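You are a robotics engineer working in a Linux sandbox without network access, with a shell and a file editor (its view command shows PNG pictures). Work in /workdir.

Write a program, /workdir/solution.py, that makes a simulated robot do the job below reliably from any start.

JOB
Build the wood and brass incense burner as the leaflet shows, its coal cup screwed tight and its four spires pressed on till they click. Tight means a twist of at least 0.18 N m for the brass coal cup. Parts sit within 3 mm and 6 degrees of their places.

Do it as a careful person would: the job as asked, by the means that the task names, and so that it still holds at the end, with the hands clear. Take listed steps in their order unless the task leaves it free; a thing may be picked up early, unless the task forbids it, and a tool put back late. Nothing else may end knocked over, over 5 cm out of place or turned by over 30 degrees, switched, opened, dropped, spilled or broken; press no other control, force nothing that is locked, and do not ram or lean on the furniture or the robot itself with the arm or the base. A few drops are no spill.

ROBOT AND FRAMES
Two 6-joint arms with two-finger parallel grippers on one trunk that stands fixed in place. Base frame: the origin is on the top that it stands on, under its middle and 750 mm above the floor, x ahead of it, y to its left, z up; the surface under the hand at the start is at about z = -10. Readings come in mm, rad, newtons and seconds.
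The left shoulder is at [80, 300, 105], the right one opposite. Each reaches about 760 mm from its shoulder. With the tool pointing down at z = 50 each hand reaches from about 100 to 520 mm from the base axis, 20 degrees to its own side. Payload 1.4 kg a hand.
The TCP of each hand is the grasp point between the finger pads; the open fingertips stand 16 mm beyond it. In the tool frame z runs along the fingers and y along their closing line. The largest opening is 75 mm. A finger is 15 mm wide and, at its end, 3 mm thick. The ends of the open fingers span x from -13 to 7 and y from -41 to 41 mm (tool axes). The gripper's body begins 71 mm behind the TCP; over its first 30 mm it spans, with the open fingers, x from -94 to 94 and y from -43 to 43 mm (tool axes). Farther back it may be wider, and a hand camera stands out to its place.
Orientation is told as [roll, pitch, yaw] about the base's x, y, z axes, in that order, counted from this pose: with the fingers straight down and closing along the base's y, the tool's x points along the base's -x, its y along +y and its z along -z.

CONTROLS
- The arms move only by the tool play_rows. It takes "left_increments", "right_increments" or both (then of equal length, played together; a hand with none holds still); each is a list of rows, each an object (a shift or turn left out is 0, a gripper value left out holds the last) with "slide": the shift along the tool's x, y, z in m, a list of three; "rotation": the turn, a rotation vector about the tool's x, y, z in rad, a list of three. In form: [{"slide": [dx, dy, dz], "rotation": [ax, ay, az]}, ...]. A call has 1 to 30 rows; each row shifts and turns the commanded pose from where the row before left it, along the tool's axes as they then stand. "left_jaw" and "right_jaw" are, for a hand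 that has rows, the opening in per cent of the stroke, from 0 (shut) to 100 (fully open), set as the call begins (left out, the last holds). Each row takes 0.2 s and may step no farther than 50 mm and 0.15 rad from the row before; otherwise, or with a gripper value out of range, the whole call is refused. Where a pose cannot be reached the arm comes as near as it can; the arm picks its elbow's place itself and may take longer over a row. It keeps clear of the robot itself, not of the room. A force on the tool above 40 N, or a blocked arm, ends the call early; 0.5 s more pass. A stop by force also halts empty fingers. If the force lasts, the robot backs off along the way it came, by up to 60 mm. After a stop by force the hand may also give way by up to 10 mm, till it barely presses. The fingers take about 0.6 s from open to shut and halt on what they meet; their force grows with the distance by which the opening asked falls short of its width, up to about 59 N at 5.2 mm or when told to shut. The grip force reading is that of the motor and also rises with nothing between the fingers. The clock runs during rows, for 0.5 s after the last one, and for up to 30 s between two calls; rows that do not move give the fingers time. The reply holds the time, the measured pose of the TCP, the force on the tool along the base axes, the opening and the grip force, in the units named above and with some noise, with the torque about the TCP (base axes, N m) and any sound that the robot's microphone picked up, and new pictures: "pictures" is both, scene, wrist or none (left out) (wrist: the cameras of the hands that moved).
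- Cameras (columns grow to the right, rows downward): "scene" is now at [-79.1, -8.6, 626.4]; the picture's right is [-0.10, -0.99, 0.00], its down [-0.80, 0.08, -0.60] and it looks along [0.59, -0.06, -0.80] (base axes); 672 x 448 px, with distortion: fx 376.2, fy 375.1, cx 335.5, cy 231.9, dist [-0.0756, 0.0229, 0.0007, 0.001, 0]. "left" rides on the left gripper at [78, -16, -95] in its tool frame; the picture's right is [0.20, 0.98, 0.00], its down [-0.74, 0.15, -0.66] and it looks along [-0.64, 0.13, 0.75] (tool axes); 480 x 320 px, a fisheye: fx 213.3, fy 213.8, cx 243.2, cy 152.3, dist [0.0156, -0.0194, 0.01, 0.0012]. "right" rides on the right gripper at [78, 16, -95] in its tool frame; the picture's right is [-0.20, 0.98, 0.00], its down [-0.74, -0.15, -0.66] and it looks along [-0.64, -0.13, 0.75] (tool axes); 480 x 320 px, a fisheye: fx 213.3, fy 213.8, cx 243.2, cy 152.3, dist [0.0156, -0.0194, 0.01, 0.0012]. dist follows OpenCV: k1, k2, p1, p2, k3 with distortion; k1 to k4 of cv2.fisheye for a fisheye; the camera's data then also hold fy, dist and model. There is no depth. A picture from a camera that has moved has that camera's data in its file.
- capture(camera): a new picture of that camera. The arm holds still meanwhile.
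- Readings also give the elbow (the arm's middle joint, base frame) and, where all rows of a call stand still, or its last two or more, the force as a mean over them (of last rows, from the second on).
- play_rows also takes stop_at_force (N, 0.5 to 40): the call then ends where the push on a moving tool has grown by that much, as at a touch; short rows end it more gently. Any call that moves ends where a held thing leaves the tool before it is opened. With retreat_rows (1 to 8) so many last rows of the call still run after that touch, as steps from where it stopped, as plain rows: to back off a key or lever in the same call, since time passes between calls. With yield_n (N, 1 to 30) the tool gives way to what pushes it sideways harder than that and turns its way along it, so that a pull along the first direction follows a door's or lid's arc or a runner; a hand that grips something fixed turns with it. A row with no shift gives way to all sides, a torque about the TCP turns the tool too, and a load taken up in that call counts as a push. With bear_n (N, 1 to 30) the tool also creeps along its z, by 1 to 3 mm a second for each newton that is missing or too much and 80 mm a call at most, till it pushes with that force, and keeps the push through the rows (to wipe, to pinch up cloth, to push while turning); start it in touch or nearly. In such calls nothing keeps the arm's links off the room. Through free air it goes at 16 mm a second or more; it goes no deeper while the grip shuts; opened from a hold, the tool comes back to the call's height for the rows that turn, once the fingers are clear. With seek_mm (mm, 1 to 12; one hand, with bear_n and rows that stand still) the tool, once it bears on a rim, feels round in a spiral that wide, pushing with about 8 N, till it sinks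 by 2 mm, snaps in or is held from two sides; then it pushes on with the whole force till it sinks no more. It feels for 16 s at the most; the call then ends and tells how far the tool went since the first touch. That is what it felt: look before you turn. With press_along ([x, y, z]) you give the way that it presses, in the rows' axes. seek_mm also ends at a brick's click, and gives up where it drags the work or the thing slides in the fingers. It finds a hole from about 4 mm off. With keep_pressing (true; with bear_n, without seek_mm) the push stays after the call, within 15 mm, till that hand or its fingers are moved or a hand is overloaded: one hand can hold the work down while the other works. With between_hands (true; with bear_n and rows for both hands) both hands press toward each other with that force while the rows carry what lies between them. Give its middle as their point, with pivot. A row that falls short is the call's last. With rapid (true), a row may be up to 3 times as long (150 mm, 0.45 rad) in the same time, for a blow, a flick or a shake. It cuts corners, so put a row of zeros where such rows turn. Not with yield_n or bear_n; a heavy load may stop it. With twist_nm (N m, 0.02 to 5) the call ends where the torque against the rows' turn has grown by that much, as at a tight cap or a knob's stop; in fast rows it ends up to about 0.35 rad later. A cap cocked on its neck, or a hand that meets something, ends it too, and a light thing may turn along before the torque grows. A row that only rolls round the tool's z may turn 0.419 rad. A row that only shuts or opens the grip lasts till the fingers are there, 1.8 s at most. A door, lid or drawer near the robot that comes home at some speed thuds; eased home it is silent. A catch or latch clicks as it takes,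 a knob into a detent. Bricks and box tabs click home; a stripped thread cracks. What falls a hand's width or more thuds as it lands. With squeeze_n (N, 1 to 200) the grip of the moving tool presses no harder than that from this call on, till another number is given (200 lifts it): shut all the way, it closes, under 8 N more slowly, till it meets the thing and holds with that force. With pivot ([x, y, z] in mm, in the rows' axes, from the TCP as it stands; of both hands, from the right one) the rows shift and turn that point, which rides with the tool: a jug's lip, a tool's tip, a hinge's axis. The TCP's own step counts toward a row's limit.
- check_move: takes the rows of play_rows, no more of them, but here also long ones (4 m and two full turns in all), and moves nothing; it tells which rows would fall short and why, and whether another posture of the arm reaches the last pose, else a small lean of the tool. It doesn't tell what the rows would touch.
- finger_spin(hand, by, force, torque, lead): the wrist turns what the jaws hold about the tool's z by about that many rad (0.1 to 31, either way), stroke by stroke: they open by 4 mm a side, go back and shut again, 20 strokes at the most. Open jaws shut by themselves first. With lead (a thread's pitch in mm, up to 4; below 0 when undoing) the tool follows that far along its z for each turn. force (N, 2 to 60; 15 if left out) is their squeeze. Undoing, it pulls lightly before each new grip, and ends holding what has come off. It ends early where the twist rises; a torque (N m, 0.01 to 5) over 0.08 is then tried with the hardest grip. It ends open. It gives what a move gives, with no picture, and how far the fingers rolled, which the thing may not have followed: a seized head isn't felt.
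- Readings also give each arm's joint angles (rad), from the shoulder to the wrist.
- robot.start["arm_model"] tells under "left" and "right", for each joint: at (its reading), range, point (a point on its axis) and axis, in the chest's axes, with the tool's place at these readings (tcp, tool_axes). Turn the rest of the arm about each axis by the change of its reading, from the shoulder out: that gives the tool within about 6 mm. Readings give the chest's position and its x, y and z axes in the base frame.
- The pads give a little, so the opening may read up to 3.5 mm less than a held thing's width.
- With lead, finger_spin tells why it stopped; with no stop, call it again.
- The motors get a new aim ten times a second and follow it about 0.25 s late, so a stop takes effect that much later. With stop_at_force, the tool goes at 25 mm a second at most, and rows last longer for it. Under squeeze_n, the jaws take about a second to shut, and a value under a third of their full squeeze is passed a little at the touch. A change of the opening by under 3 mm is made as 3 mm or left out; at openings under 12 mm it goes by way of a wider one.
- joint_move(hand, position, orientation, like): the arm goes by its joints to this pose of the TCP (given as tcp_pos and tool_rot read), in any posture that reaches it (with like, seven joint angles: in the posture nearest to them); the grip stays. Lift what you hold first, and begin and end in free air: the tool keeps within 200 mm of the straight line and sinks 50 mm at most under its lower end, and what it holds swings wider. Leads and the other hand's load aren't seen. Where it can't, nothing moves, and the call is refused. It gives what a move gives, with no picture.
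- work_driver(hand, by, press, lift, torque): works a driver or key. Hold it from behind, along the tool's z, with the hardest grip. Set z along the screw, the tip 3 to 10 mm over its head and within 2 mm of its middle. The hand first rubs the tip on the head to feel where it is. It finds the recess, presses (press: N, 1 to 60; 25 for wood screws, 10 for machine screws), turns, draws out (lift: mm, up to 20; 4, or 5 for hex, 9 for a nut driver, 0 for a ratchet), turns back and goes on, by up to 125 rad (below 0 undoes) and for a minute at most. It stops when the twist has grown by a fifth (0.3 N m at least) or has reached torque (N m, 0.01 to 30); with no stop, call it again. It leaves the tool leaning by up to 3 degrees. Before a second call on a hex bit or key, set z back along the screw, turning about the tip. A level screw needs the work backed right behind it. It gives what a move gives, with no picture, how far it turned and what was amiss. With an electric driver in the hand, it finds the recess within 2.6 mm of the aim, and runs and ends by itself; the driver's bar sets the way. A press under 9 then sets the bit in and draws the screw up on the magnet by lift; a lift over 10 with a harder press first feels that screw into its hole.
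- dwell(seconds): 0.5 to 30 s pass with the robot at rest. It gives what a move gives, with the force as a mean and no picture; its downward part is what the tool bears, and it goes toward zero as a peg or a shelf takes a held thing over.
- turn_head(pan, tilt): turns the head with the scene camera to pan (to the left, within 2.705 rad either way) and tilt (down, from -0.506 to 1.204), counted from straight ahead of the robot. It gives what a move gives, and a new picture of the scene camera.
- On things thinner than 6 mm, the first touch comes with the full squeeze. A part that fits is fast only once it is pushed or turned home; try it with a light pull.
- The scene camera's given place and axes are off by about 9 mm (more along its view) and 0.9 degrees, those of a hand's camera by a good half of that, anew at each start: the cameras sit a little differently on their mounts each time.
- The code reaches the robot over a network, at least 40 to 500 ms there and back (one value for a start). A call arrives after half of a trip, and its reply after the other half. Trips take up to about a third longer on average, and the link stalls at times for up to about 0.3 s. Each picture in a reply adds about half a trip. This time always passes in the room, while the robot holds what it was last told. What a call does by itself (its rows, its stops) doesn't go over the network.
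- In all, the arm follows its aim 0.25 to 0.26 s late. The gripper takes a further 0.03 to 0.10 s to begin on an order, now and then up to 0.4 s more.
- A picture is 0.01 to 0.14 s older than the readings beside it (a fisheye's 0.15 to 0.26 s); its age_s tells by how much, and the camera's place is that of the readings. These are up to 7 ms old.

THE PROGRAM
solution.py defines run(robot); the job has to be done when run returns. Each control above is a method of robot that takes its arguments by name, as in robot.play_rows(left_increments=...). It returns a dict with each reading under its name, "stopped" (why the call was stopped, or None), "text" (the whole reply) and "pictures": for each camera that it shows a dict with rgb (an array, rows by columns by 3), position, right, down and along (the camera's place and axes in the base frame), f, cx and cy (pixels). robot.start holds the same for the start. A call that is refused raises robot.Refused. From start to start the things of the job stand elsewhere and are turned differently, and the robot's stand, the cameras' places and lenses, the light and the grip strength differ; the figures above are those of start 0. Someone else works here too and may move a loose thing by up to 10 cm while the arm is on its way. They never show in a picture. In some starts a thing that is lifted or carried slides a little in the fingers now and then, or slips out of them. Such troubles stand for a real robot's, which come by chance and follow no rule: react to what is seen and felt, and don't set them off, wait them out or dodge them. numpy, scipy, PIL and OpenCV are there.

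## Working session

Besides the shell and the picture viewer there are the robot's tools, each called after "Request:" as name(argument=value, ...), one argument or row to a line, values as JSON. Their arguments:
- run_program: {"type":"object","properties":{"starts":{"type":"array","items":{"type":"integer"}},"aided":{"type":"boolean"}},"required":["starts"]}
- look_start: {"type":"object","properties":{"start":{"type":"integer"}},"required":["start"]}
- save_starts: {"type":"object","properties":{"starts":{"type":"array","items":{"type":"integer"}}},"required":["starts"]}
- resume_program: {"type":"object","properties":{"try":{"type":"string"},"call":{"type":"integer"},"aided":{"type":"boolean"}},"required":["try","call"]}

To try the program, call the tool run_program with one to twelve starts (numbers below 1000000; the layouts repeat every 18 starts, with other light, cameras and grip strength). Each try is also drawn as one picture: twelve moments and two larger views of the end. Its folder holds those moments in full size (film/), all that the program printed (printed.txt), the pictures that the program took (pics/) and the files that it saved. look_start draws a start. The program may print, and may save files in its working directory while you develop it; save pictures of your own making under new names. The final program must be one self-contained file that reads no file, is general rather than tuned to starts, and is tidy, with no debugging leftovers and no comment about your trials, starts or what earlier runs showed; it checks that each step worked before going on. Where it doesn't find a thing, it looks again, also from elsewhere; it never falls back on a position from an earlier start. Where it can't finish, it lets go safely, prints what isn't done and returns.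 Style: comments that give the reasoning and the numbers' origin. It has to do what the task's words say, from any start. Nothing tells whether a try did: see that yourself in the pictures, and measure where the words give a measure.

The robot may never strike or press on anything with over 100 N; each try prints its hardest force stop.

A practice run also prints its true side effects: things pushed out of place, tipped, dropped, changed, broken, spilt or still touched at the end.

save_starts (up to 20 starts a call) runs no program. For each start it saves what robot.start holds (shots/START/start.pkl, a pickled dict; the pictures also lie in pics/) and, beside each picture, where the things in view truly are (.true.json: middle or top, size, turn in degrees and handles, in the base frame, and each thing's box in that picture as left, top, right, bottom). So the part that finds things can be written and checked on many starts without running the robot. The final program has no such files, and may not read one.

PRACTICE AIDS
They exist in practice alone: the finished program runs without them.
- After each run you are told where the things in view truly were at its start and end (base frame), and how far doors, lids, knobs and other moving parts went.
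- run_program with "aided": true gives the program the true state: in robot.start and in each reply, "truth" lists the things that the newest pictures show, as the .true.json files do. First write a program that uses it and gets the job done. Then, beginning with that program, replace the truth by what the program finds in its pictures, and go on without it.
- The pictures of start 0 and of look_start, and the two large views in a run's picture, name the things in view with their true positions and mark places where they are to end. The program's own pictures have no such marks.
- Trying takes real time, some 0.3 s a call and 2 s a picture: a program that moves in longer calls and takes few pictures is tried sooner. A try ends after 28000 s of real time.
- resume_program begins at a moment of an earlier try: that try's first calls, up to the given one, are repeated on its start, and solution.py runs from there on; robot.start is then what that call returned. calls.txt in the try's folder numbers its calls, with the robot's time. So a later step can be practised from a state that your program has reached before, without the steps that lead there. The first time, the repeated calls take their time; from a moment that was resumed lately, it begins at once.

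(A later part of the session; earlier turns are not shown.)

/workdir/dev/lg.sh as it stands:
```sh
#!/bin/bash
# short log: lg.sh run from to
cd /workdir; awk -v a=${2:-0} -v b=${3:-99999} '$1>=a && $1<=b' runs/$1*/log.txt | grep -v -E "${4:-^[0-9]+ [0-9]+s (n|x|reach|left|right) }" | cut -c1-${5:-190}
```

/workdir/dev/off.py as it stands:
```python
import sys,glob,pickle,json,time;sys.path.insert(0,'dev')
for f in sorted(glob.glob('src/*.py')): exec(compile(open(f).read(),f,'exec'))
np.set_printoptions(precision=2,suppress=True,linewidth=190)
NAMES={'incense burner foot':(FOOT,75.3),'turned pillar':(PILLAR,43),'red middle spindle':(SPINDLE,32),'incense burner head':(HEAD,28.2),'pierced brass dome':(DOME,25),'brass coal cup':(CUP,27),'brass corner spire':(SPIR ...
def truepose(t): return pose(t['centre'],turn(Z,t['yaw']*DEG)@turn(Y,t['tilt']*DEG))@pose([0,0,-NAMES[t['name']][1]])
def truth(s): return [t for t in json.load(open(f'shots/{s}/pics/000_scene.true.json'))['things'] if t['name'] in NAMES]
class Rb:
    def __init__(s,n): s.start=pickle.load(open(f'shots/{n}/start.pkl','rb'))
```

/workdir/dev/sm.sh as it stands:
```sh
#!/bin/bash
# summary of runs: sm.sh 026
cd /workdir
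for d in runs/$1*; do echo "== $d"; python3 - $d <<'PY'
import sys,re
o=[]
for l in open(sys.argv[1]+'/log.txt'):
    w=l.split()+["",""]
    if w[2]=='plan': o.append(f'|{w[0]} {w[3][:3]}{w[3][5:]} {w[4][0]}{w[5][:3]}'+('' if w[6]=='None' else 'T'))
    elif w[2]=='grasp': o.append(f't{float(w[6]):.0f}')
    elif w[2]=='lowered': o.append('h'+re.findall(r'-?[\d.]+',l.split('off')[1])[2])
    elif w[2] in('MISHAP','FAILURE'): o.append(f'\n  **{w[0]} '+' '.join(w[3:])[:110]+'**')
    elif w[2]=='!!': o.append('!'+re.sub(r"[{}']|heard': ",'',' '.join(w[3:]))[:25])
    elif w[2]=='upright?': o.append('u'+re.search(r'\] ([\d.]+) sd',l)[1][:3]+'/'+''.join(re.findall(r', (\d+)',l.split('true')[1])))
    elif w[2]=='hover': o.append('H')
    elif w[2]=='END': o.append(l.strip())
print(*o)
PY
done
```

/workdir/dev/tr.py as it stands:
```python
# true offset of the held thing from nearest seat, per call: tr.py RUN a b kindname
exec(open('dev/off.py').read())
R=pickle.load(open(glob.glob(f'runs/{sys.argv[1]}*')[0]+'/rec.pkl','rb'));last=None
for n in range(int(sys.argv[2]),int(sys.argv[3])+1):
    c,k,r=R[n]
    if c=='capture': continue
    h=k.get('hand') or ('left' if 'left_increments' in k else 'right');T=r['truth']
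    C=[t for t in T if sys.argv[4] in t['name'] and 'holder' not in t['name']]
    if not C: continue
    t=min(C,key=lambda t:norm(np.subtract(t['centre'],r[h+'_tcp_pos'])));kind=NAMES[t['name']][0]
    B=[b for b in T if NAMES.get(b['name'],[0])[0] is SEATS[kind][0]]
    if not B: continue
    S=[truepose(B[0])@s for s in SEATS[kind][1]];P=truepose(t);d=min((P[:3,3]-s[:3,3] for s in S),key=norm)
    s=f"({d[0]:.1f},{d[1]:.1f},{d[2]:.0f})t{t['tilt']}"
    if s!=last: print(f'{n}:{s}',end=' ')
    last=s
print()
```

Request:
run_program(
  starts=[1000,1010,1013,1014,1015,1016,54,58,64,66,70,71],
  aided=true,
)

```text
start 1000: the program ran to its end; ended at 1162 s after 793 calls; force stops 0; side effects: none; picture: runs/050_start1000/film.png
truly, at the start (base frame, mm): incense burner foot middle [417.0, 29.0, 67.0], turned 135.0 degrees; turned pillar middle [288.0, 268.0, 44.0], turned -87.0 degrees; turned pillar middle [291.0, 216.0, 44.0], turned -87.0 degrees; turned pillar middle [236.0, 265.0, 44.0], turned -87.0 degrees; turned pillar middle [239.0, 213.0, 44.0], turned -87.0 degrees; red middle spindle middle [422.0, 283.0, 24.0], turned 8.0 degrees; incense burner head middle [189.0, -150.0, 20.0], turned 141.0 degrees; pierced brass dome middle [489.0, -208.0, 17.0], turned -119.0 degrees; brass coal cup middle [231.0, -346.0, 19.0], turned 96.0 degrees; brass corner spire middle [280.0, 56.0, 0.0], turned -171.0 degrees; brass corner spire middle [510.0, 264.0, 0.0], turned 69.0 degrees; brass corner spire middle [259.0, 448.0, 0.0], turned -1.0 degrees; pillar holder middle [263.0, 240.0, 2.0], turned -87.0 degrees; leaflet middle [668.0, 116.0, 125.0], turned -82.0 degrees; tin of brass polish middle [713.0, -394.0, 6.0], turned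 -74.0 degrees
truly, at the end (base frame, mm): incense burner foot middle [417.0, 28.0, 67.0], turned 134.0 degrees; turned pillar middle [419.0, 70.0, 78.0], turned -152.0 degrees; turned pillar middle [375.0, 29.0, 78.0], turned -106.0 degrees; turned pillar middle [416.0, -14.0, 78.0], turned -167.0 degrees; incense burner head middle [418.0, 28.0, 138.0], turned -137.0 degrees; pierced brass dome middle [417.0, 28.0, 204.0], turned -91.0 degrees; brass coal cup middle [417.0, 28.0, 159.0], turned 123.0 degrees; brass corner spire middle [415.0, -47.0, 175.0], turned 116.0 degrees; brass corner spire middle [492.0, 26.0, 175.0], turned 127.0 degrees; brass corner spire middle [420.0, 102.0, 175.0], turned 150.0 degrees; brass corner spire middle [343.0, 30.0, 175.0], turned 133.0 degrees
BUILT

start 1010: the program ran to its end; ended at 1311 s after 774 calls; force stops 0; side effects: none; picture: runs/050_start1010/film.png
truly, at the start (base frame, mm): incense burner foot middle [428.0, -143.0, 68.0], turned 141.0 degrees; turned pillar middle [362.0, 153.0, 45.0], turned -120.0 degrees; turned pillar middle [336.0, 108.0, 45.0], turned -120.0 degrees; turned pillar middle [317.0, 179.0, 45.0], turned -120.0 degrees; turned pillar middle [291.0, 134.0, 45.0], turned -120.0 degrees; red middle spindle middle [429.0, 222.0, 25.0], turned 26.0 degrees; incense burner head middle [223.0, -119.0, 21.0], turned -140.0 degrees; pierced brass dome middle [355.0, -340.0, 18.0], turned 133.0 degrees; brass coal cup middle [496.0, -365.0, 20.0], turned 179.0 degrees; brass corner spire middle [116.0, 221.0, 1.0], turned -45.0 degrees; brass corner spire middle [182.0, 229.0, 1.0], turned -96.0 degrees; brass corner spire middle [309.0, 40.0, 1.0], turned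 145.0 degrees; brass corner spire middle [207.0, 99.0, 1.0], turned 38.0 degrees; pillar holder middle [327.0, 144.0, 3.0], turned -120.0 degrees; leaflet middle [599.0, 186.0, 126.0], turned -90.0 degrees; tin of brass polish middle [705.0, -492.0, 7.0], turned -77.0 degrees
truly, at the end (base frame, mm): incense burner foot middle [428.0, -142.0, 68.0], turned 140.0 degrees; turned pillar middle [425.0, -99.0, 79.0], turned -143.0 degrees; turned pillar middle [432.0, -184.0, 79.0], turned -100.0 degrees; turned pillar middle [386.0, -146.0, 79.0], turned -175.0 degrees; red middle spindle middle [429.0, -143.0, 79.0], turned -16.0 degrees; incense burner head middle [428.0, -142.0, 139.0], turned 140.0 degrees; pierced brass dome middle [428.0, -142.0, 205.0], turned 152.0 degrees; brass coal cup middle [428.0, -142.0, 160.0], turned 138.0 degrees; brass corner spire middle [502.0, -136.0, 175.0], turned 153.0 degrees; brass corner spire middle [422.0, -68.0, 175.0], turned 159.0 degrees; brass corner spire middle [435.0, -216.0, 175.0], turned -171.0 degrees; brass corner spire middle [354.0, -148.0, 175.0], turned 130.0 degrees
BUILT

start 1013: the program ran to its end; ended at 1494 s after 781 calls; force stops 0; side effects: none; picture: runs/050_start1013/film.png
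truly, at the start (base frame, mm): incense burner foot middle [309.0, -65.0, 69.0], turned -129.0 degrees; turned pillar middle [226.0, 139.0, 46.0], turned -66.0 degrees; turned pillar middle [248.0, 91.0, 46.0], turned -66.0 degrees; turned pillar middle [179.0, 117.0, 46.0], turned -66.0 degrees; turned pillar middle [200.0, 70.0, 46.0], turned -66.0 degrees; red middle spindle middle [252.0, 284.0, 26.0], turned 23.0 degrees; incense burner head middle [346.0, -288.0, 22.0], turned 13.0 degrees; pierced brass dome middle [507.0, -284.0, 19.0], turned 36.0 degrees; brass coal cup middle [182.0, -256.0, 21.0], turned 21.0 degrees; brass corner spire middle [535.0, 65.0, 1.0], turned -160.0 degrees; brass corner spire middle [211.0, 390.0, 1.0], turned 166.0 degrees; brass corner spire middle [484.0, 72.0, 1.0], turned 14.0 degrees; brass corner spire middle [507.0, 214.0, 1.0], turned -47.0 degrees; pillar holder middle [213.0, 104.0, 4.0], turned -66.0 degrees; leaflet middle [680.0, 108.0, 126.0], turned -91.0 degrees; tin of brass polish middle [714.0, -445.0, 8.0], turned -77.0 degrees
truly, at the end (base frame, mm): incense burner foot middle [308.0, -61.0, 69.0], turned -129.0 degrees; turned pillar middle [350.0, -57.0, 80.0], turned -145.0 degrees; turned pillar middle [304.0, -19.0, 80.0], turned -40.0 degrees; turned pillar middle [312.0, -103.0, 80.0], turned -100.0 degrees; turned pillar middle [265.0, -65.0, 80.0], turned -130.0 degrees; red middle spindle middle [308.0, -61.0, 80.0], turned -75.0 degrees; incense burner head middle [308.0, -61.0, 139.0], turned 50.0 degrees; pierced brass dome middle [307.0, -61.0, 205.0], turned 85.0 degrees; brass coal cup middle [308.0, -61.0, 160.0], turned -13.0 degrees; brass corner spire middle [234.0, -67.0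, 176.0], turned -176.0 degrees; brass corner spire middle [382.0, -55.0, 176.0], turned 122.0 degrees; brass corner spire middle [302.0, 13.0, 176.0], turned 116.0 degrees; brass corner spire middle [314.0, -135.0, 176.0], turned 113.0 degrees
BUILT

start 1014: the program ran to its end; ended at 1117 s after 694 calls; force stops 3, the hardest at 46 N; side effects: none; picture: runs/050_start1014/film.png
truly, at the start (base frame, mm): incense burner foot middle [208.0, -114.0, 75.0], turned 9.0 degrees; turned pillar middle [291.0, 74.0, 51.0], turned -126.0 degrees; turned pillar middle [261.0, 32.0, 51.0], turned -126.0 degrees; turned pillar middle [249.0, 105.0, 51.0], turned -126.0 degrees; turned pillar middle [219.0, 63.0, 51.0], turned -126.0 degrees; red middle spindle middle [250.0, 277.0, 31.0], turned 57.0 degrees; incense burner head middle [225.0, -347.0, 27.0], turned 48.0 degrees; pierced brass dome middle [394.0, -269.0, 24.0], turned 91.0 degrees; brass coal cup middle [384.0, -499.0, 26.0], turned -150.0 degrees; brass corner spire middle [400.0, 108.0, 7.0], turned -96.0 degrees; brass corner spire middle [357.0, -189.0, 7.0], turned 31.0 degrees; brass corner spire middle [371.0, -93.0, 7.0], turned 103.0 degrees; brass corner spire middle [58.0, 180.0, 7.0], turned -15.0 degrees; pillar holder middle [255.0, 69.0, 9.0], turned -126.0 degrees; leaflet middle [660.0, 12.0, 132.0], turned -100.0 degrees; tin of brass polish middle [645.0, -577.0, 13.0], turned -81.0 degrees
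truly, at the end (base frame, mm): incense burner foot middle [213.0, -118.0, 75.0], turned 13.0 degrees; turned pillar middle [249.0, -141.0, 85.0], turned -108.0 degrees; turned pillar middle [190.0, -153.0, 85.0], turned 178.0 degrees; turned pillar middle [236.0, -82.0, 85.0], turned -153.0 degrees; turned pillar middle [177.0, -95.0, 85.0], turned -123.0 degrees; red middle spindle middle [214.0, -118.0, 85.0], turned -41.0 degrees; incense burner head middle [213.0, -118.0, 145.0], turned -168.0 degrees; pierced brass dome middle [394.0, -269.0, 24.0], turned 91.0 degrees; brass coal cup middle [213.0, -118.0, 166.0], turned -124.0 degrees; brass corner spire middle [173.0, -180.0, 182.0], turned 90.0 degrees; brass corner spire middle [275.0, -158.0, 182.0], turned -142.0 degrees; brass corner spire middle [253.0, -56.0, 182.0], turned -98.0 degrees; brass corner spire middle [58.0, 180.0, 7.0], turned -15.0 degrees
FAILURE too many moves have failed

start 1015: the program ran to its end; ended at 1798 s after 975 calls; force stops 0; side effects: none; picture: runs/050_start1015/film.png
truly, at the start (base frame, mm): incense burner foot middle [309.0, -425.0, 73.0], turned -23.0 degrees; turned pillar middle [241.0, 85.0, 49.0], turned -63.0 degrees; turned pillar middle [264.0, 38.0, 49.0], turned -63.0 degrees; turned pillar middle [195.0, 61.0, 49.0], turned -63.0 degrees; turned pillar middle [218.0, 15.0, 49.0], turned -63.0 degrees; red middle spindle middle [154.0, -85.0, 29.0], turned -151.0 degrees; incense burner head middle [304.0, -158.0, 25.0], turned 137.0 degrees; pierced brass dome middle [48.0, -482.0, 22.0], turned -51.0 degrees; brass coal cup middle [135.0, -183.0, 24.0], turned 142.0 degrees; brass corner spire middle [400.0, 98.0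, 5.0], turned 31.0 degrees; brass corner spire middle [60.0, -108.0, 5.0], turned -82.0 degrees; brass corner spire middle [345.0, 90.0, 5.0], turned 77.0 degrees; brass corner spire middle [71.0, 46.0, 5.0], turned -79.0 degrees; leaflet middle [569.0, -118.0, 130.0], turned -92.0 degrees; pillar holder middle [229.0, 50.0, 7.0], turned -63.0 degrees; tin of brass polish middle [563.0, -580.0, 11.0], turned -78.0 degrees
truly, at the end (base frame, mm): incense burner foot middle [309.0, -424.0, 73.0], turned -22.0 degrees; turned pillar middle [325.0, -462.0, 83.0], turned 143.0 degrees; turned pillar middle [348.0, -407.0, 83.0], turned -112.0 degrees; turned pillar middle [269.0, -439.0, 83.0], turned -143.0 degrees; turned pillar middle [293.0, -384.0, 83.0], turned -172.0 degrees; red middle spindle middle [309.0, -424.0, 83.0], turned 134.0 degrees; incense burner head middle [309.0, -423.0, 143.0], turned 67.0 degrees; pierced brass dome middle [308.0, -423.0, 209.0], turned 61.0 degrees; brass coal cup middle [309.0, -424.0, 164.0], turned 87.0 degrees; brass corner spire middle [337.0, -492.0, 180.0], turned 47.0 degrees; brass corner spire middle [378.0, -395.0, 180.0], turned 122.0 degrees; brass corner spire middle [281.0, -354.0, 180.0], turned 101.0 degrees; brass corner spire middle [240.0, -451.0, 180.0], turned 161.0 degrees
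BUILT

start 1016: the program ran to its end; ended at 1434 s after 819 calls; force stops 0; side effects: none; picture: runs/050_start1016/film.png
truly, at the start (base frame, mm): incense burner foot middle [432.0, -159.0, 75.0], turned -6.0 degrees; turned pillar middle [237.0, -7.0, 52.0], turned -90.0 degrees; turned pillar middle [237.0, -59.0, 52.0], turned -90.0 degrees; turned pillar middle [185.0, -7.0, 52.0], turned -90.0 degrees; turned pillar middle [185.0, -59.0, 52.0], turned -90.0 degrees; red middle spindle middle [277.0, -251.0, 32.0], turned -93.0 degrees; incense burner head middle [306.0, -515.0, 28.0], turned -102.0 degrees; pierced brass dome middle [432.0, -298.0, 25.0], turned 141.0 degrees; brass coal cup middle [184.0, -357.0, 27.0], turned 91.0 degrees; brass corner spire middle [310.0, 211.0, 7.0], turned -80.0 degrees; brass corner spire middle [308.0, -33.0, 7.0], turned -35.0 degrees; brass corner spire middle [251.0, 101.0, 7.0], turned -78.0 degrees; brass corner spire middle [299.0, 273.0, 7.0], turned 18.0 degrees; leaflet middle [653.0, -120.0, 132.0], turned -94.0 degrees; pillar holder middle [211.0, -33.0, 10.0], turned -90.0 degrees; tin of brass polish middle [672.0, -587.0, 14.0], turned -81.0 degrees
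truly, at the end (base frame, mm): incense burner foot middle [430.0, -160.0, 75.0], turned -14.0 degrees; turned pillar middle [452.0, -197.0, 86.0], turned -167.0 degrees; turned pillar middle [394.0, -182.0, 86.0], turned -90.0 degrees; turned pillar middle [467.0, -139.0, 86.0], turned -149.0 degrees; turned pillar middle [409.0, -124.0, 86.0], turned -74.0 degrees; red middle spindle middle [431.0, -161.0, 86.0], turned -76.0 degrees; incense burner head middle [430.0, -160.0, 145.0], turned -15.0 degrees; pierced brass dome middle [431.0, -160.0, 211.0], turned 157.0 degrees; brass coal cup middle [430.0, -160.0, 166.0], turned 78.0 degrees; brass corner spire middle [393.0, -96.0, 182.0], turned 135.0 degrees; brass corner spire middle [494.0, -123.0, 182.0], turned 94.0 degrees; brass corner spire middle [366.0, -198.0, 182.0], turned 135.0 degrees; brass corner spire middle [467.0, -225.0, 182.0], turned 121.0 degrees
BUILT

start 54: the program ran to its end; ended at 1320 s after 765 calls; force stops 0; side effects: none; picture: runs/050_start54/film.png
truly, at the start (base frame, mm): incense burner foot middle [413.0, -102.0, 66.0], turned -170.0 degrees; turned pillar middle [277.0, 87.0, 43.0], turned -111.0 degrees; turned pillar middle [258.0, 39.0, 43.0], turned -111.0 degrees; turned pillar middle [229.0, 106.0, 43.0], turned -111.0 degrees; turned pillar middle [210.0, 58.0, 43.0], turned -111.0 degrees; red middle spindle middle [366.0, 84.0, 22.0], turned -139.0 degrees; incense burner head middle [461.0, -376.0, 19.0], turned 179.0 degrees; pierced brass dome middle [296.0, -210.0, 16.0], turned -116.0 degrees; brass coal cup middle [469.0, -571.0, 18.0], turned -158.0 degrees; brass corner spire middle [430.0, 195.0, -2.0], turned 36.0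 degrees; brass corner spire middle [381.0, 141.0, -2.0], turned -1.0 degrees; brass corner spire middle [352.0, 25.0, -2.0], turned 36.0 degrees; brass corner spire middle [261.0, -52.0, -2.0], turned -51.0 degrees; pillar holder middle [244.0, 73.0, 1.0], turned -111.0 degrees; leaflet middle [639.0, -33.0, 123.0], turned -94.0 degrees; tin of brass polish middle [703.0, -534.0, 5.0], turned -75.0 degrees
truly, at the end (base frame, mm): incense burner foot middle [415.0, -105.0, 66.0], turned -169.0 degrees; turned pillar middle [379.0, -81.0, 76.0], turned -90.0 degrees; turned pillar middle [438.0, -69.0, 76.0], turned -125.0 degrees; turned pillar middle [391.0, -140.0, 76.0], turned -125.0 degrees; turned pillar middle [450.0, -128.0, 76.0], turned 160.0 degrees; red middle spindle middle [414.0, -105.0, 76.0], turned -175.0 degrees; incense burner head middle [415.0, -105.0, 136.0], turned -79.0 degrees; pierced brass dome middle [415.0, -104.0, 202.0], turned -93.0 degrees; brass coal cup middle [415.0, -105.0, 157.0], turned -120.0 degrees; brass corner spire middle [354.0, -63.0, 173.0], turned 123.0 degrees; brass corner spire middle [476.0, -147.0, 173.0], turned 106.0 degrees; brass corner spire middle [373.0, -166.0, 173.0], turned -172.0 degrees; brass corner spire middle [457.0, -43.0, 173.0], turned 126.0 degrees
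BUILT

start 58: the program ran to its end; ended at 1401 s after 730 calls; force stops 0; side effects: none; picture: runs/050_start58/film.png
truly, at the start (base frame, mm): incense burner foot middle [284.0, -118.0, 73.0], turned 11.0 degrees; turned pillar middle [373.0, 164.0, 50.0], turned -90.0 degrees; turned pillar middle [373.0, 112.0, 50.0], turned -90.0 degrees; turned pillar middle [321.0, 164.0, 50.0], turned -90.0 degrees; turned pillar middle [321.0, 112.0, 50.0], turned -90.0 degrees; red middle spindle middle [359.0, 292.0, 29.0], turned -28.0 degrees; incense burner head middle [249.0, -399.0, 26.0], turned -147.0 degrees; pierced brass dome middle [513.0, -202.0, 23.0], turned 109.0 degrees; brass coal cup middle [522.0, -103.0, 25.0], turned 49.0 degrees; brass corner spire middle [335.0, -11.0, 5.0], turned -158.0 degrees; brass corner spire middle [323.0, 239.0, 5.0], turned 90.0 degrees; brass corner spire middle [158.0, 38.0, 5.0], turned 113.0 degrees; brass corner spire middle [310.0, 316.0, 5.0], turned 32.0 degrees; pillar holder middle [347.0, 138.0, 8.0], turned -90.0 degrees; leaflet middle [597.0, 206.0, 130.0], turned -107.0 degrees; tin of brass polish middle [647.0, -496.0, 12.0], turned -84.0 degrees
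truly, at the end (base frame, mm): incense burner foot middle [290.0, -125.0, 73.0], turned 16.0 degrees; turned pillar middle [253.0, -105.0, 83.0], turned -90.0 degrees; turned pillar middle [310.0, -89.0, 83.0], turned -104.0 degrees; turned pillar middle [269.0, -162.0, 83.0], turned -75.0 degrees; turned pillar middle [326.0, -146.0, 83.0], turned -165.0 degrees; red middle spindle middle [290.0, -125.0, 83.0], turned -83.0 degrees; incense burner head middle [290.0, -126.0, 143.0], turned 15.0 degrees; pierced brass dome middle [289.0, -125.0, 209.0], turned 140.0 degrees; brass coal cup middle [290.0, -125.0, 164.0], turned -2.0 degrees; brass corner spire middle [253.0, -190.0, 180.0], turned 162.0 degrees; brass corner spire middle [327.0, -61.0, 180.0], turned 121.0 degrees; brass corner spire middle [354.0, -163.0, 180.0], turned -121.0 degrees; brass corner spire middle [225.0, -89.0, 180.0], turned 121.0 degrees
BUILT

start 64: the program ran to its end; ended at 1153 s after 784 calls; force stops 0; side effects: none; picture: runs/050_start64/film.png
truly, at the start (base frame, mm): incense burner foot middle [417.0, 29.0, 67.0], turned 135.0 degrees; turned pillar middle [288.0, 268.0, 43.0], turned -87.0 degrees; turned pillar middle [291.0, 216.0, 43.0], turned -87.0 degrees; turned pillar middle [236.0, 265.0, 43.0], turned -87.0 degrees; turned pillar middle [239.0, 213.0, 43.0], turned -87.0 degrees; red middle spindle middle [422.0, 283.0, 23.0], turned 8.0 degrees; incense burner head middle [189.0, -150.0, 19.0], turned 141.0 degrees; pierced brass dome middle [489.0, -208.0, 16.0], turned -119.0 degrees; brass coal cup middle [231.0, -346.0, 18.0], turned 96.0 degrees; brass corner spire middle [280.0, 56.0, -1.0], turned -171.0 degrees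; brass corner spire middle [510.0, 264.0, -1.0], turned 69.0 degrees; brass corner spire middle [259.0, 448.0, -1.0], turned -1.0 degrees; pillar holder middle [263.0, 240.0, 1.0], turned -87.0 degrees; leaflet middle [668.0, 116.0, 124.0], turned -82.0 degrees; tin of brass polish middle [713.0, -394.0, 5.0], turned -74.0 degrees
truly, at the end (base frame, mm): incense burner foot middle [418.0, 28.0, 67.0], turned 134.0 degrees; turned pillar middle [419.0, 70.0, 77.0], turned -166.0 degrees; turned pillar middle [417.0, -14.0, 77.0], turned -151.0 degrees; turned pillar middle [376.0, 28.0, 77.0], turned -106.0 degrees; red middle spindle middle [417.0, 27.0, 77.0], turned 7.0 degrees; incense burner head middle [418.0, 27.0, 137.0], turned -136.0 degrees; pierced brass dome middle [418.0, 28.0, 203.0], turned -90.0 degrees; brass coal cup middle [418.0, 28.0, 158.0], turned 125.0 degrees; brass corner spire middle [493.0, 26.0, 174.0], turned 150.0 degrees; brass corner spire middle [417.0, -47.0, 174.0], turned 137.0 degrees; brass corner spire middle [344.0, 29.0, 174.0], turned 135.0 degrees; brass corner spire middle [420.0, 102.0, 174.0], turned 146.0 degrees
BUILT

start 66: the program ran to its end; ended at 1881 s after 1237 calls; force stops 0; side effects: none; picture: runs/050_start66/film.png
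truly, at the start (base frame, mm): incense burner foot middle [323.0, -90.0, 75.0], turned -40.0 degrees; turned pillar middle [289.0, 120.0, 52.0], turned -75.0 degrees; turned pillar middle [303.0, 70.0, 52.0], turned -75.0 degrees; turned pillar middle [239.0, 107.0, 52.0], turned -75.0 degrees; turned pillar middle [252.0, 57.0, 52.0], turned -75.0 degrees; red middle spindle middle [542.0, 37.0, 32.0], turned 15.0 degrees; incense burner head middle [430.0, -285.0, 28.0], turned 104.0 degrees; pierced brass dome middle [210.0, -510.0, 25.0], turned 173.0 degrees; brass coal cup middle [298.0, -312.0, 27.0], turned -178.0 degrees; brass corner spire middle [198.0, 217.0, 7.0], turned 6.0 degrees; brass corner spire middle [221.0, 273.0, 7.0], turned 111.0 degrees; brass corner spire middle [391.0, 25.0, 7.0], turned 142.0 degrees; brass corner spire middle [454.0, -74.0, 7.0], turned -132.0 degrees; pillar holder middle [271.0, 88.0, 10.0], turned -75.0 degrees; tin of brass polish middle [662.0, -574.0, 14.0], turned -82.0 degrees; leaflet middle [702.0, -33.0, 132.0], turned -94.0 degrees
truly, at the end (base frame, mm): incense burner foot middle [337.0, -77.0, 75.0], turned -34.0 degrees; turned pillar middle [346.0, -118.0, 86.0], turned -60.0 degrees; turned pillar middle [346.0, -99.0, 63.0], turned 113.0 degrees; turned pillar middle [329.0, -35.0, 86.0], turned -142.0 degrees; turned pillar middle [379.0, -69.0, 86.0], turned -108.0 degrees; red middle spindle middle [337.0, -76.0, 86.0], turned 0.0 degrees; incense burner head middle [338.0, -77.0, 145.0], turned 146.0 degrees; pierced brass dome middle [337.0, -77.0, 211.0], turned -70.0 degrees; brass coal cup middle [337.0, -77.0, 166.0], turned 131.0 degrees; brass corner spire middle [323.0, -4.0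, 182.0], turned 89.0 degrees; brass corner spire middle [265.0, -92.0, 182.0], turned 116.0 degrees; brass corner spire middle [352.0, -150.0, 182.0], turned -157.0 degrees; brass corner spire middle [411.0, -63.0, 182.0], turned 113.0 degrees
BUILT

start 70: the program ran to its end; ended at 1036 s after 717 calls; force stops 0; side effects: none; picture: runs/050_start70/film.png
truly, at the start (base frame, mm): incense burner foot middle [212.0, -26.0, 66.0], turned 105.0 degrees; turned pillar middle [293.0, 155.0, 42.0], turned -96.0 degrees; turned pillar middle [288.0, 103.0, 42.0], turned -96.0 degrees; turned pillar middle [242.0, 161.0, 42.0], turned -96.0 degrees; turned pillar middle [236.0, 109.0, 42.0], turned -96.0 degrees; red middle spindle middle [486.0, 29.0, 22.0], turned 23.0 degrees; incense burner head middle [365.0, -227.0, 18.0], turned -172.0 degrees; pierced brass dome middle [372.0, -86.0, 15.0], turned -49.0 degrees; brass coal cup middle [498.0, -182.0, 17.0], turned -129.0 degrees; brass corner spire middle [301.0, 307.0, -2.0], turned -144.0 degrees; brass corner spire middle [396.0, 99.0, -2.0], turned 118.0 degrees; brass corner spire middle [271.0, 400.0, -2.0], turned -114.0 degrees; brass corner spire middle [450.0, 100.0, -2.0], turned -150.0 degrees; pillar holder middle [265.0, 132.0, 0.0], turned -96.0 degrees; tin of brass polish middle [664.0, -529.0, 4.0], turned -83.0 degrees; leaflet middle [676.0, 13.0, 123.0], turned -94.0 degrees
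truly, at the end (base frame, mm): incense burner foot middle [208.0, -27.0, 66.0], turned 103.0 degrees; turned pillar middle [173.0, -4.0, 76.0], turned -109.0 degrees; turned pillar middle [185.0, -63.0, 76.0], turned -108.0 degrees; turned pillar middle [231.0, 8.0, 76.0], turned -124.0 degrees; incense burner head middle [208.0, -27.0, 136.0], turned -168.0 degrees; pierced brass dome middle [208.0, -28.0, 202.0], turned -36.0 degrees; brass coal cup middle [208.0, -27.0, 157.0], turned -150.0 degrees; brass corner spire middle [167.0, -89.0, 173.0], turned 116.0 degrees; brass corner spire middle [146.0, 14.0, 173.0], turned 56.0 degrees; brass corner spire middle [249.0, 35.0, 173.0], turned 128.0 degrees; brass corner spire middle [270.0, -68.0, 173.0], turned -66.0 degrees
BUILT

start 71: the program ran to its end; ended at 1014 s after 678 calls; force stops 0; side effects: none; picture: runs/050_start71/film.png
truly, at the start (base frame, mm): incense burner foot middle [297.0, -208.0, 70.0], turned -71.0 degrees; turned pillar middle [238.0, 104.0, 46.0], turned -83.0 degrees; turned pillar middle [245.0, 52.0, 46.0], turned -83.0 degrees; turned pillar middle [186.0, 97.0, 46.0], turned -83.0 degrees; turned pillar middle [193.0, 46.0, 46.0], turned -83.0 degrees; red middle spindle middle [454.0, -124.0, 26.0], turned -35.0 degrees; incense burner head middle [382.0, -391.0, 22.0], turned -68.0 degrees; pierced brass dome middle [107.0, -117.0, 19.0], turned 35.0 degrees; brass coal cup middle [155.0, -542.0, 21.0], turned -77.0 degrees; brass corner spire middle [461.0, 73.0, 2.0], turned 91.0 degrees; brass corner spire middle [246.0, -54.0, 2.0], turned -131.0 degrees; brass corner spire middle [151.0, -41.0, 2.0], turned 79.0 degrees; brass corner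 spire middle [337.0, -73.0, 2.0], turned -13.0 degrees; pillar holder middle [215.0, 75.0, 4.0], turned -83.0 degrees; leaflet middle [600.0, -7.0, 127.0], turned -88.0 degrees; tin of brass polish middle [593.0, -599.0, 8.0], turned -80.0 degrees
truly, at the end (base frame, mm): incense burner foot middle [296.0, -206.0, 70.0], turned -72.0 degrees; turned pillar middle [315.0, -169.0, 80.0], turned -103.0 degrees; turned pillar middle [276.0, -243.0, 80.0], turned -118.0 degrees; turned pillar middle [258.0, -186.0, 80.0], turned -163.0 degrees; incense burner head middle [295.0, -206.0, 140.0], turned 17.0 degrees; pierced brass dome middle [295.0, -206.0, 206.0], turned -68.0 degrees; brass coal cup middle [296.0, -206.0, 161.0], turned -37.0 degrees; brass corner spire middle [230.0, -171.0, 177.0], turned 169.0 degrees; brass corner spire middle [361.0, -241.0, 177.0], turned 110.0 degrees; brass corner spire middle [260.0, -271.0, 177.0], turned 169.0 degrees; brass corner spire middle [330.0, -140.0, 177.0], turned -179.0 degrees
BUILT
```

```bash
cd /workdir && bash dev/sm.sh 050 | sed -E 's/\|[0-9]+ spi[0-9] [lr][0-9.]+ t[0-9]+ h[-0-9.]+ (t[0-9]+ )?!snap +/S /g'
```

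```text
== runs/050_start1000
H |45 spi l0.1 t30 h-0.2 |87 pil0 l0.4 t24 h0.6 u0.3/0 |121 pil3 l0.3 t24 h1. u0.1/0 |154 pil2 l0.2 t24 h0.1 u0.4/0 |185 pil1 l0.2 t24 h0.7 u0.1/0 |221 hea l0.2 t32 h-0.3 |264 cup r1.7 t38 h4. S |520 spi2 l1.9 t77 h0.4 S S |660 spi3 l8.7T t129 h0.2 S !left hand out of reach, a 
  **750 the left arm stopped: row 1 (row 1: the arm can't take that pose from this posture; short by 0.0 mm and 0.052 ** |752 dom r0.2 t45 h-1.7 793 1162s END cpu 107.22
== runs/050_start1010
|11 spi l0.5 t50 h-0.9 |57 pil2 r0.1 t24 h-0. u0.1/0 |90 pil3 r0.5 t24 h0.7 u0.0/0 |124 pil0 l0.4 t32 h-0.1 u0.2/1 |160 pil1 r0.2 t32 h0.5 u0.7/0 u0.0/0 |200 hea r0.2 t32 h0.3 |236 cup r1.1 t28 h3.5 |421 spi0 l1.3 t90 h10.1 h2. t30 !snap   S |568 spi2 r1.4 t90 h1.1 |607 spi2 r2.3 t40 h7.5 h7.9 h8.1 h1.8 !snap   |689 spi3 l8.4 t51 !left hand out of reach, a 
  **700 the left arm stopped: row 4 (row 4: the arm would meet the robot's body; short by 4.0 mm and 0.0 rad)  ** !left hand out of reach, a 
  **701 the left arm stopped: row 1 (row 1: the arm would meet the robot's body; short by 5.0 mm and 0.0 rad)  ** !left hand out of reach, a h1.5 !snap   |737 dom r0.0 t35 h-0.6 774 1310s END cpu 94.97
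== runs/050_start1013
|11 spi l0.1 t30 h-0.6 |55 pil0 r0.2 t24 h0.1 u0.2/0 |91 pil1 l0.1 t24 h-0.2 u0.4/1 |125 pil3 r0.1 t24 h0.2 u0.3/0 |159 pil2 r0.1 t24 h11.3 h0.8 u0.5/1 u0.2/0 |202 hea r0.3 t32 h0.7 |237 cup l1.6 t48 h4. |427 spi3 r2.5 
  **434 the spire is not where it was  ** H |444 spi3 r2.7 
  **450 the spire is not where it was  ** S |496 spi1 l3.2 t103 h1.5 S S |640 spi0 l5.0T t90 h-0.2 |672 spi0 l1.7 t77 h5.4 h1.6 t30 !snap   |748 dom r0.0 t35 h-0.8 781 1494s END cpu 110.97
== runs/050_start1014
|11 spi l0.2 t30 h-1. |54 pil0 l0.5 t32 h0.4 u0.4/0 |91 pil1 r0.0 t24 h0.2 u0.2/0 |122 pil3 l0.1 t24 h1.1 u0.4/0 |153 pil2 l0.1 t24 h1.3 u0.3/0 |184 hea r0.7 t32 h0.3 |221 cup r1.1 t28 h4. |397 spi1 l1.4 t90 h0.8 S |478 spi2 r1.8 t77 h-2. S S |599 spi0 l7.2 !left hand out of reach, a 
  **607 the left arm stopped: row 1 (row 1: the arm would meet the robot's body; short by 7.0 mm and 0.0 rad)  ** |609 spi0 l9.0 !left hand out of reach, a !left hand out of reach, a 
  **616 the left arm stopped: row 2 (row 2: the arm would meet the robot's body; short by 7.0 mm and 0.0 rad)  ** |618 spi0 l8.7 !left hand out of reach, a 
  **624 the left arm stopped: row 1 (row 1: the arm would meet the robot's body; short by 5.0 mm and 0.0 rad)  ** |626 spi0 l10. !left hand out of reach, a 
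  **632 the left arm stopped: row 1 (row 1: the arm would meet the robot's body; short by 6.0 mm and 0.0 rad)  ** |634 spi0 l11. !stopped: "stopped in row  
  **640 the left arm stopped: stopped in row 3 (left hand): the force on the tool passed its limit at 45 N (the readin** |642 spi0 l11.T !left hand out of reach, a 
  **649 the left arm stopped: row 3 (row 3: the arm would meet the robot's body; short by 7.0 mm and 0.0 rad)  ** |651 spi0 l11. !left hand out of reach, a 
  **658 the left arm stopped: row 1 (row 1: the arm would meet the robot's body; short by 6.0 mm and 0.0 rad)  ** |660 spi0 l12. !stopped: "stopped in row  
  **666 the left arm stopped: stopped in row 3 (left hand): the force on the tool passed its limit at 43 N (the readin** |668 spi0 l12. !left hand out of reach, a 
  **674 the left arm stopped: row 1 (row 1: the arm would meet the robot's body; short by 7.0 mm and 0.0 rad)  ** |675 spi0 l13.T !stopped: "stopped in row  
  **682 the left arm stopped: stopped in row 3 (left hand): the force on the tool passed its limit at 46 N (the readin** |684 spi0 l14. !left hand out of reach, a 
  **691 the left arm stopped: row 1 (row 1: the arm would meet the robot's body; short by 6.0 mm and 0.0 rad)  ** 
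  **692 too many moves have failed  ** 694 1117s END cpu 94.43
== runs/050_start1015
H H H H H H H H H H |83 spi r0.1 t30 h-0.2 |121 pil0 r0.2 t24 h-0.5 u0.6/1 u0.5/0 u0.1/0 |161 pil3 r0.1 t24 h10.1 h1.2 u0.1/0 |204 pil1 r0.2 t24 h0.2 u0.3/0 |233 pil2 r0.2 t24 h0.4 u0.1/0 |268 hea r0.3 t32 h0.1 |303 cup l5.0T t38 h-1.8 |338 cup r1.3 t28 h4.1 |509 spi3 l1.1 t103 h6. h7.4 h1.3 S |658 spi2 l1.9 
  **662 the spire is not where it was  ** |665 spi2 l1.7 
  **668 the spire is not where it was  ** S |746 spi0 r10.T t90 h0.1 S |835 spi1 r7.2T t91 h-0.2 S |941 dom r0.3 t35 h-0.5 975 1798s END cpu 122.17
== runs/050_start1016
|11 spi r0.1 t30 h0.7 |51 pil0 r1.2 t24 h0.5 u0.8/0 u0.4/1 |92 pil1 r0.0 t24 h0.4 u0.0/0 |121 pil3 r0.1 t24 h0.9 u0.9/0 u0.3/1 |159 pil2 l0.4 t32 h1.3 u0.3/1 |194 hea r0.2 t32 h0.4 |231 cup l3.2 t58 h3.1 |497 spi1 l1.1 t90 h2. S S S S |778 dom r0.2 t45 h-0.4 819 1434s END cpu 102.11
== runs/050_start54
|11 spi r0.0 t30 h0.3 |46 pil2 r0.9 t24 h0.7 u0.2/0 |86 pil3 r0.0 t24 h0.5 u0.4/0 |121 pil1 r0.1 t24 h1.3 u0.4/1 |159 pil0 l0.0 t24 h1. u0.9/1 u0.3/0 |204 hea r0.2 t32 h0.3 |245 cup r1.2 t38 h4.4 |432 spi3 l1.2 t90 h7.5 h1.6 S S |594 spi2 l1.4 t90 !stopped: stopped in row 9 
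  **605 the left arm stopped: stopped in row 9 (left hand): the held thing left the tool; the commanded pose is now th** S S |731 dom r0.1 t35 h0.2 765 1320s END cpu 104.6
== runs/050_start58
|11 spi l0.3 t40 h1.3 |51 pil2 r0.5 t24 h-0.2 u0.2/0 |83 pil3 r0.3 t32 h0.2 u0.7/1 u0.3/1 |118 pil1 r0.3 t32 h0.3 u0.6/1 u0.3/0 |156 pil0 l0.1 t24 h0.6 u0.2/1 |189 hea r0.5 t32 h0.5 |226 cup r1.0 t28 h4. S S |537 spi1 r1.7 t90 h7. h2.6 t30 !snap   |599 spi3 r5.6T t90 h-0.6 S |699 dom r0.1 t35 h0. 730 1401s END cpu 96.49
== runs/050_start64
H H H |53 spi l0.1 t30 h-0.3 |93 pil2 l0.5 t24 h-0.1 u0.0/0 |128 pil0 l0.3 t24 h0.8 u0.4/0 |165 pil3 l0.1 t24 h0.9 u0.3/0 |196 pil1 l0.2 t24 h0.9 u0.2/0 |232 hea l0.2 t32 h-0.5 |266 cup r1.8 t38 h3. S |518 spi2 l1.9 t77 h0.2 S S |650 spi3 l9.5T t129 h0.3 S |743 dom r0.2 t45 h-0.9 784 1153s END cpu 109.76
== runs/050_start66
|11 spi l0.2 t31 h-1.7 |54 pil0 r0.2 t24 h1.3 u0.2/1 
  **92 the pillar does not sit right  ** |94 pil0 r0.9 t24 h0.2 u0.7/2 u1.2/1 u0.3/2 !thud   
  **149 the pillar is not where it was  ** |154 pil3 r0.3 t24 h0.3 u0.2/0 |187 pil1 r0.3 t24 h0.9 u0.5/0 u0.1/1 u1.8/4 
  **242 the pillar is not where it was  ** H H |255 pil2 r0.4 t24 h1.1 u0.3/0 |295 pil0 r3.8 t90 h-0.3 u0.2/1 
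  **344 no hand can bring the pillar to its place  ** H |355 pil3 r1.9 
  **359 the pillar is not where it was  ** H H H H H H H H H H H H H |437 pil3 r2.0 
  **440 the pillar is not where it was  ** H H H H H H H H H |504 pil3 l2.8 
  **507 there is no clear way for the left arm  ** |508 pil1 r2.3 t77 h1.2 u0.2/179 |541 pil3 l1.4 
  **549 the pillar is not where it was  ** H H |561 pil3 r1.4 
  **567 the pillar is not where it was  ** H H H |611 hea r0.3 t32 h0.2 |649 cup r1.0 
  **652 the coal cup is not where it was  ** |655 cup r1.1 t28 h4. |828 spi2 l1.2 t90 h7.4 h8.4 h2.6 S |955 spi0 l1.4 t90 h6.5 h2.1 t30 !snap   S |1100 spi1 r7.2T t77 h1.2 S |1197 dom r0.0 t35 h-1.6 1237 1881s END cpu 243.63
== runs/050_start70
|11 spi l0.0 t30 h-1.6 |50 pil3 l0.2 t24 h-0.2 u0.1/0 |84 pil2 r0.1 t24 h0.3 u0.1/0 |118 pil1 r0.0 t24 h11.3 h0.5 u0.6/1 u0.4/0 |171 pil0 l0.1 t24 h0.5 u0.7/0 u0.1/1 |215 hea r0.2 t32 h-0.2 |253 cup r0.8 
  **256 the coal cup is not where it was  ** H |264 cup r1.0 t28 h10.2 h10.8 h11.1 h10.6 h11.1 h4.9 S S S S |680 dom l0.1 t35 h-0.2 717 1036s END cpu 91.99
== runs/050_start71
|15 spi r0.0 t30 h-0.3 |58 pil0 r0.2 t24 h0.5 u0.0/1 |95 pil1 r0.2 t24 h0.3 u0.4/0 |131 pil3 r0.3 t14 h0.7 u0.2/0 |160 pil2 r0.2 t24 h0.2 u0.4/0 |189 hea r0.4 t32 h0.9 |221 cup r1.3 
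  **225 the coal cup is not where it was  ** |231 cup r1.4 t28 h4.6 |391 spi1 r2.0 t77 h0.8 S S |519 spi0 l2.7 t103 h0.9 S S |642 dom r0.4 t35 h-0.1 678 1014s END cpu 97.28
```

```bash
cd /workdir && bash dev/lg.sh 050_start66 54 152 '^[0-9]+ [0-9]+s +(n|x|left|right) ' 200; python3 dev/tr.py 050_start66 70 93 pillar; python3 dev/tr.py 050_start66 108 148 pillar
```

```text
54 73s   pic14 l: foot+91(0.0,0.1) spind+79(0.0,-0.1)
54 73s ADVANCE pillar
54 73s plan pilla0 right 0.2 None 0.42
59 86s   pic15 r: holde+94(19.7,-10.5) pilla0+92(0.7,-0.0) pilla1+96(0.5,-0.4) pilla2+93(0.0,-0.4) pilla3+80(0.0,0.0)
61 88s   pic16 r: holde+94(0.4,-0.4) pilla0+86(0.2,-0.1) pilla1+97(0.2,-0.2) pilla2+52(0.3,-0.5) pilla3+94(0.1,0.0)
63 90s   pic17 r: holde+97(1.7,0.6) pilla0+90(0.3,0.0) pilla1+98(0.0,-0.1) pilla2+51(0.1,-0.2) pilla3+98(0.0,0.2)
65 92s reach 2 [-0.6 -0.4 -1.3] push [ 0.2 0.5 -1. ]
66 94s TRUE pill(288,121,52 y-75 t3)
66 94s grasp right pilla0 tilt 24.23 push [ 0. -0. -0.5] tz 36 -50 F [-0.2 0.2 -0.5] w 16.9
68 96s   pic18 r: pilla0+86(2.2,3.5)
68 96s place right pilla0 
69 103s TRUE pill(364,-85,109 y-144 t2)
71 104s   pic19 r: foot+85(2.0,-3.0) spind+70(0.1,-0.7) spire1+63(0.6,0.1) pilla0+93(0.2,-1.3)
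72 104s   pic20 s: foot+91(0.2,-0.0) spind+74(0.1,0.0) spire1+100(0.1,0.1)
73 106s reach 1 [-0.7 -0. -1.9] push [ 0.2 -0. -0.5]
74 106s   pic21 r: foot+72(0.3,0.1) spind+74(0.1,-0.1) spire1+65(0.2,0.0) pilla0+88(0.1,-0.5)
81 113s reach 7 [-0.4 0.4 0.3] push [-0.4 -0.3 0.9]
81 113s lower off [ 0.5 0.1 14.7] [-0.1 0.1 -0.1] push [-0.4 -0.3 0.9] tz 29 -80 F [2. 0.7 3. ] w 16.9 sd [1. 1. 0.9 0.5 0.6 2.5]
87 120s lowered None off [ 0.2 -0.6 1.3] [-0. -0. -0.1] push [ 0.2 0.1 -0.5] tz 70 -30 F [-0. -0. -0.4] w 16.9
88 120s   pic22 r: foot+81(0.5,-0.3) spind+72(0.1,-0.4) spire1+65(0.4,0.0) pilla0+87(0.1,-0.1)
88 120s upright? [ 0.1 -0.1 1.6] 0.22 sd [0.4 0.4 0.5 0.5 0.6 2.5] push [ 0.2 0.1 -0.5] true [(88.0, 1)]
89 120s   pic23 s: foot+92(0.2,-0.1) spind+85(0.0,-0.0) spire1+100(0.1,0.0)
90 123s TRUE foot(325,-94,75 y-40 t0) pill(371,-85,89 y-164 t9) spin(325,-94,86 y-3 t0)
91 125s TRUE foot(329,-93,75 y-39 t0) pill(359,-82,89 y174 t21) spin(330,-92,86 y-5 t0)
92 125s   pic24 r: foot+78(5.8,1.5) pilla0+70(10.0,-9.0) spind+52(0.1,0.2)
92 125s sits pilla0 False [0.4 0.9 4.6] 18.99
92 125s MISHAP the pillar does not sit right
92 125s DISENGAGE
94 127s   pic25 r: foot+78(0.4,0.1) spind+49(0.1,0.1)
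94 127s ADVANCE pillar
94 127s sits pilla0 False [0.3 0.7 4.8] 19.01
94 127s plan pilla0 right 0.91 None 0.13
97 131s   pic26 r: foot+77(3.8,-0.5) pilla0+84(0.6,-1.0) spind+81(0.5,-0.1)
99 133s   pic27 r: foot+74(2.1,0.3) pilla0+91(0.2,0.2) spind+81(0.1,0.2)
101 136s   pic28 r: foot+86(1.6,0.2) pilla0+86(0.1,0.2) spind+81(0.2,0.2)
102 137s reach 1 [0.2 0.1 0.9] push [ 0.4 0.1 -0.5]
103 139s grasp right pilla0 tilt 24.27 push [ 0.1 0.1 -0.9] tz -69 100 F [-0.1 1.4 -3.2] w 16.9
104 140s TRUE spin(327,-91,86 y-30 t0)
105 140s   pic29 r: pilla0+59(3.5,3.8)
105 140s place right pilla0 
108 145s   pic30 r: foot+72(1.5,0.5) spind+62(0.3,0.4) spire1+63(4.2,-4.2) pilla0+88(2.0,-2.8)
109 145s   pic31 s: foot+90(3.4,2.3) spind+67(0.1,0.1) spire1-9
114 150s reach 5 [0.3 0.7 1.6] push [-0.2 -0. 0.4]
115 150s   pic32 r: foot+77(6.2,-1.7) spind+56(0.4,0.1) spire1+65(1.6,-0.5) pilla0+92(0.1,-0.9)
123 158s reach 8 [0.1 0.3 1.9] push [-0.2 -0. 0.8]
123 158s lower off [ 0.3 -0. 13.1] [-0.1 -0. 0.2] push [-0.2 -0. 0.8] tz 6 -30 F [-1.1 -1. 0.3] w 16.6 sd [1.1 1.2 1. 0.8 0.3 7.2]
130 166s lowered None off [0. 1.3 0.2] [ 0. -0.1 -0.1] push [ 0.1 0.1 -1.6] tz 50 0 F [ 0.3 -0.4 -1. ] w 16.6
131 166s   pic33 r: foot+79(1.2,-0.0) spind+67(0.3,0.1) spire1+50(0.2,-0.1) pilla0+91(0.1,-0.2)
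131 166s upright? [ 0.1 0.3 -0. ] 0.72 sd [0.2 0.5 0.5 0.8 0.2 7.1] push [ 0.1 0.1 -1.6] true [(86.0, 2)]
132 166s   pic34 s: foot+89(3.7,2.4) spind+78(0.1,0.0) spire1-29
140 174s reach 8 [ 0.7 -0.3 -0.6] push [ 1.5 -0.3 -0.9]
141 174s   pic35 r: foot+66(2.1,-1.4) spind+60(0.2,0.0) spire1-12 pilla0+89(0.0,-0.1)
141 174s upright? [-0.1 0.1 2.1] 1.21 sd [0.2 0.6 0.5 0.8 0.2 7.2] push [ 1.5 -0.3 -0.9] true [(88.0, 1)]
142 174s   pic36 s: foot+90(0.2,0.0) spind+68(0.0,0.0) spire1+100(4.0,3.3)
143 176s reach 1 [-0.2 -0.2 1.3] push [ 1.3 -0.5 -0.4]
144 176s   pic37 r: foot+70(0.4,-0.4) spind+62(0.2,0.0) spire1+62(1.0,-0.3) pilla0+90(0.0,-0.1)
144 176s upright? [-0.2 0.2 0.7] 0.32 sd [0.2 0.5 0.5 0.7 0.2 7.2] push [ 1.3 -0.5 -0.4] true [(87.0, 2)]
145 176s   pic38 s: foot+90(0.1,0.1) spind+68(0.0,0.0) spire1+100(0.1,0.1)
146 179s TRUE foot(336,-90,77 y-39 t1) pill(376,-85,89 y151 t2) spin(335,-90,88 y-21 t1)
147 181s !! {'heard': 'thud'}
147 181s TRUE foot(334,-89,75 y-40 t0) pill(453,-140,9 y-114 t90)
148 181s   pic39 r: foot+82(7.0,1.1) pilla0-4 spind+70(0.5,-0.3)
149 181s   pic40 s: foot+90(2.1,1.5) spind-40
149 181s MISHAP the pillar is not where it was
149 181s DISENGAGE
151 184s   pic41 r: foot+81(0.1,0.1) spind+74(0.2,-0.1)
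152 184s   pic42 r: foot+76(0.0,0.0) head+65(1.0,0.7) cup+91(0.2,0.0) spind+73(0.1,-0.1) spire1+63(0.3,-0.2) spire3+67(1.0,0.1) pilla0-2 pilla0-7 pilla0-12
70:(-0.1,3.2,24)t2 73:(-0.1,2.2,22)t2 75:(0.3,0.7,18)t1 76:(-0.7,0.7,15)t1 77:(-0.7,1.7,15)t1 78:(0.3,1.7,16)t1 79:(0.3,1.7,15)t1 82:(-0.7,0.7,14)t1 83:(0.3,0.7,11)t1 84:(0.3,1.7,11)t1 85:(-0.7,0.7,7)t1 86:(0.3,1.7,5)t1 87:(-0.7,0.7,3)t1 90:(10.2,7.2,4)t9 91:(3.1,5.0,7)t21 
110:(2.2,-2.4,22)t3 111:(3.2,-3.4,21)t3 112:(5.2,-2.4,22)t3 113:(5.2,-2.4,21)t3 114:(3.2,-3.4,19)t3 116:(-1.3,-1.9,16)t2 117:(-2.3,0.1,16)t2 118:(-4.3,0.1,16)t2 119:(-3.3,0.1,16)t2 120:(-1.3,0.1,16)t2 122:(-3.3,0.1,13)t2 123:(-2.3,0.1,13)t2 124:(-3.3,0.1,12)t2 125:(-2.3,0.1,11)t2 126:(-1.3,0.1,10)t2 127:(-0.8,-0.4,7)t3 128:(-0.8,-0.4,6)t3 129:(-0.8,-0.4,3)t3 130:(-1.3,0.1,1)t2 133:(-0.8,0.7,1)t1 134:(0.2,-0.3,1)t1 137:(1.2,0.7,2)t1 138:(1.2,0.7,3)t1 143:(0.7,0.1,2)t2 146:(-0.4,-0.5,2)t2 147:(-27.3,116.7,-33)t0 
```

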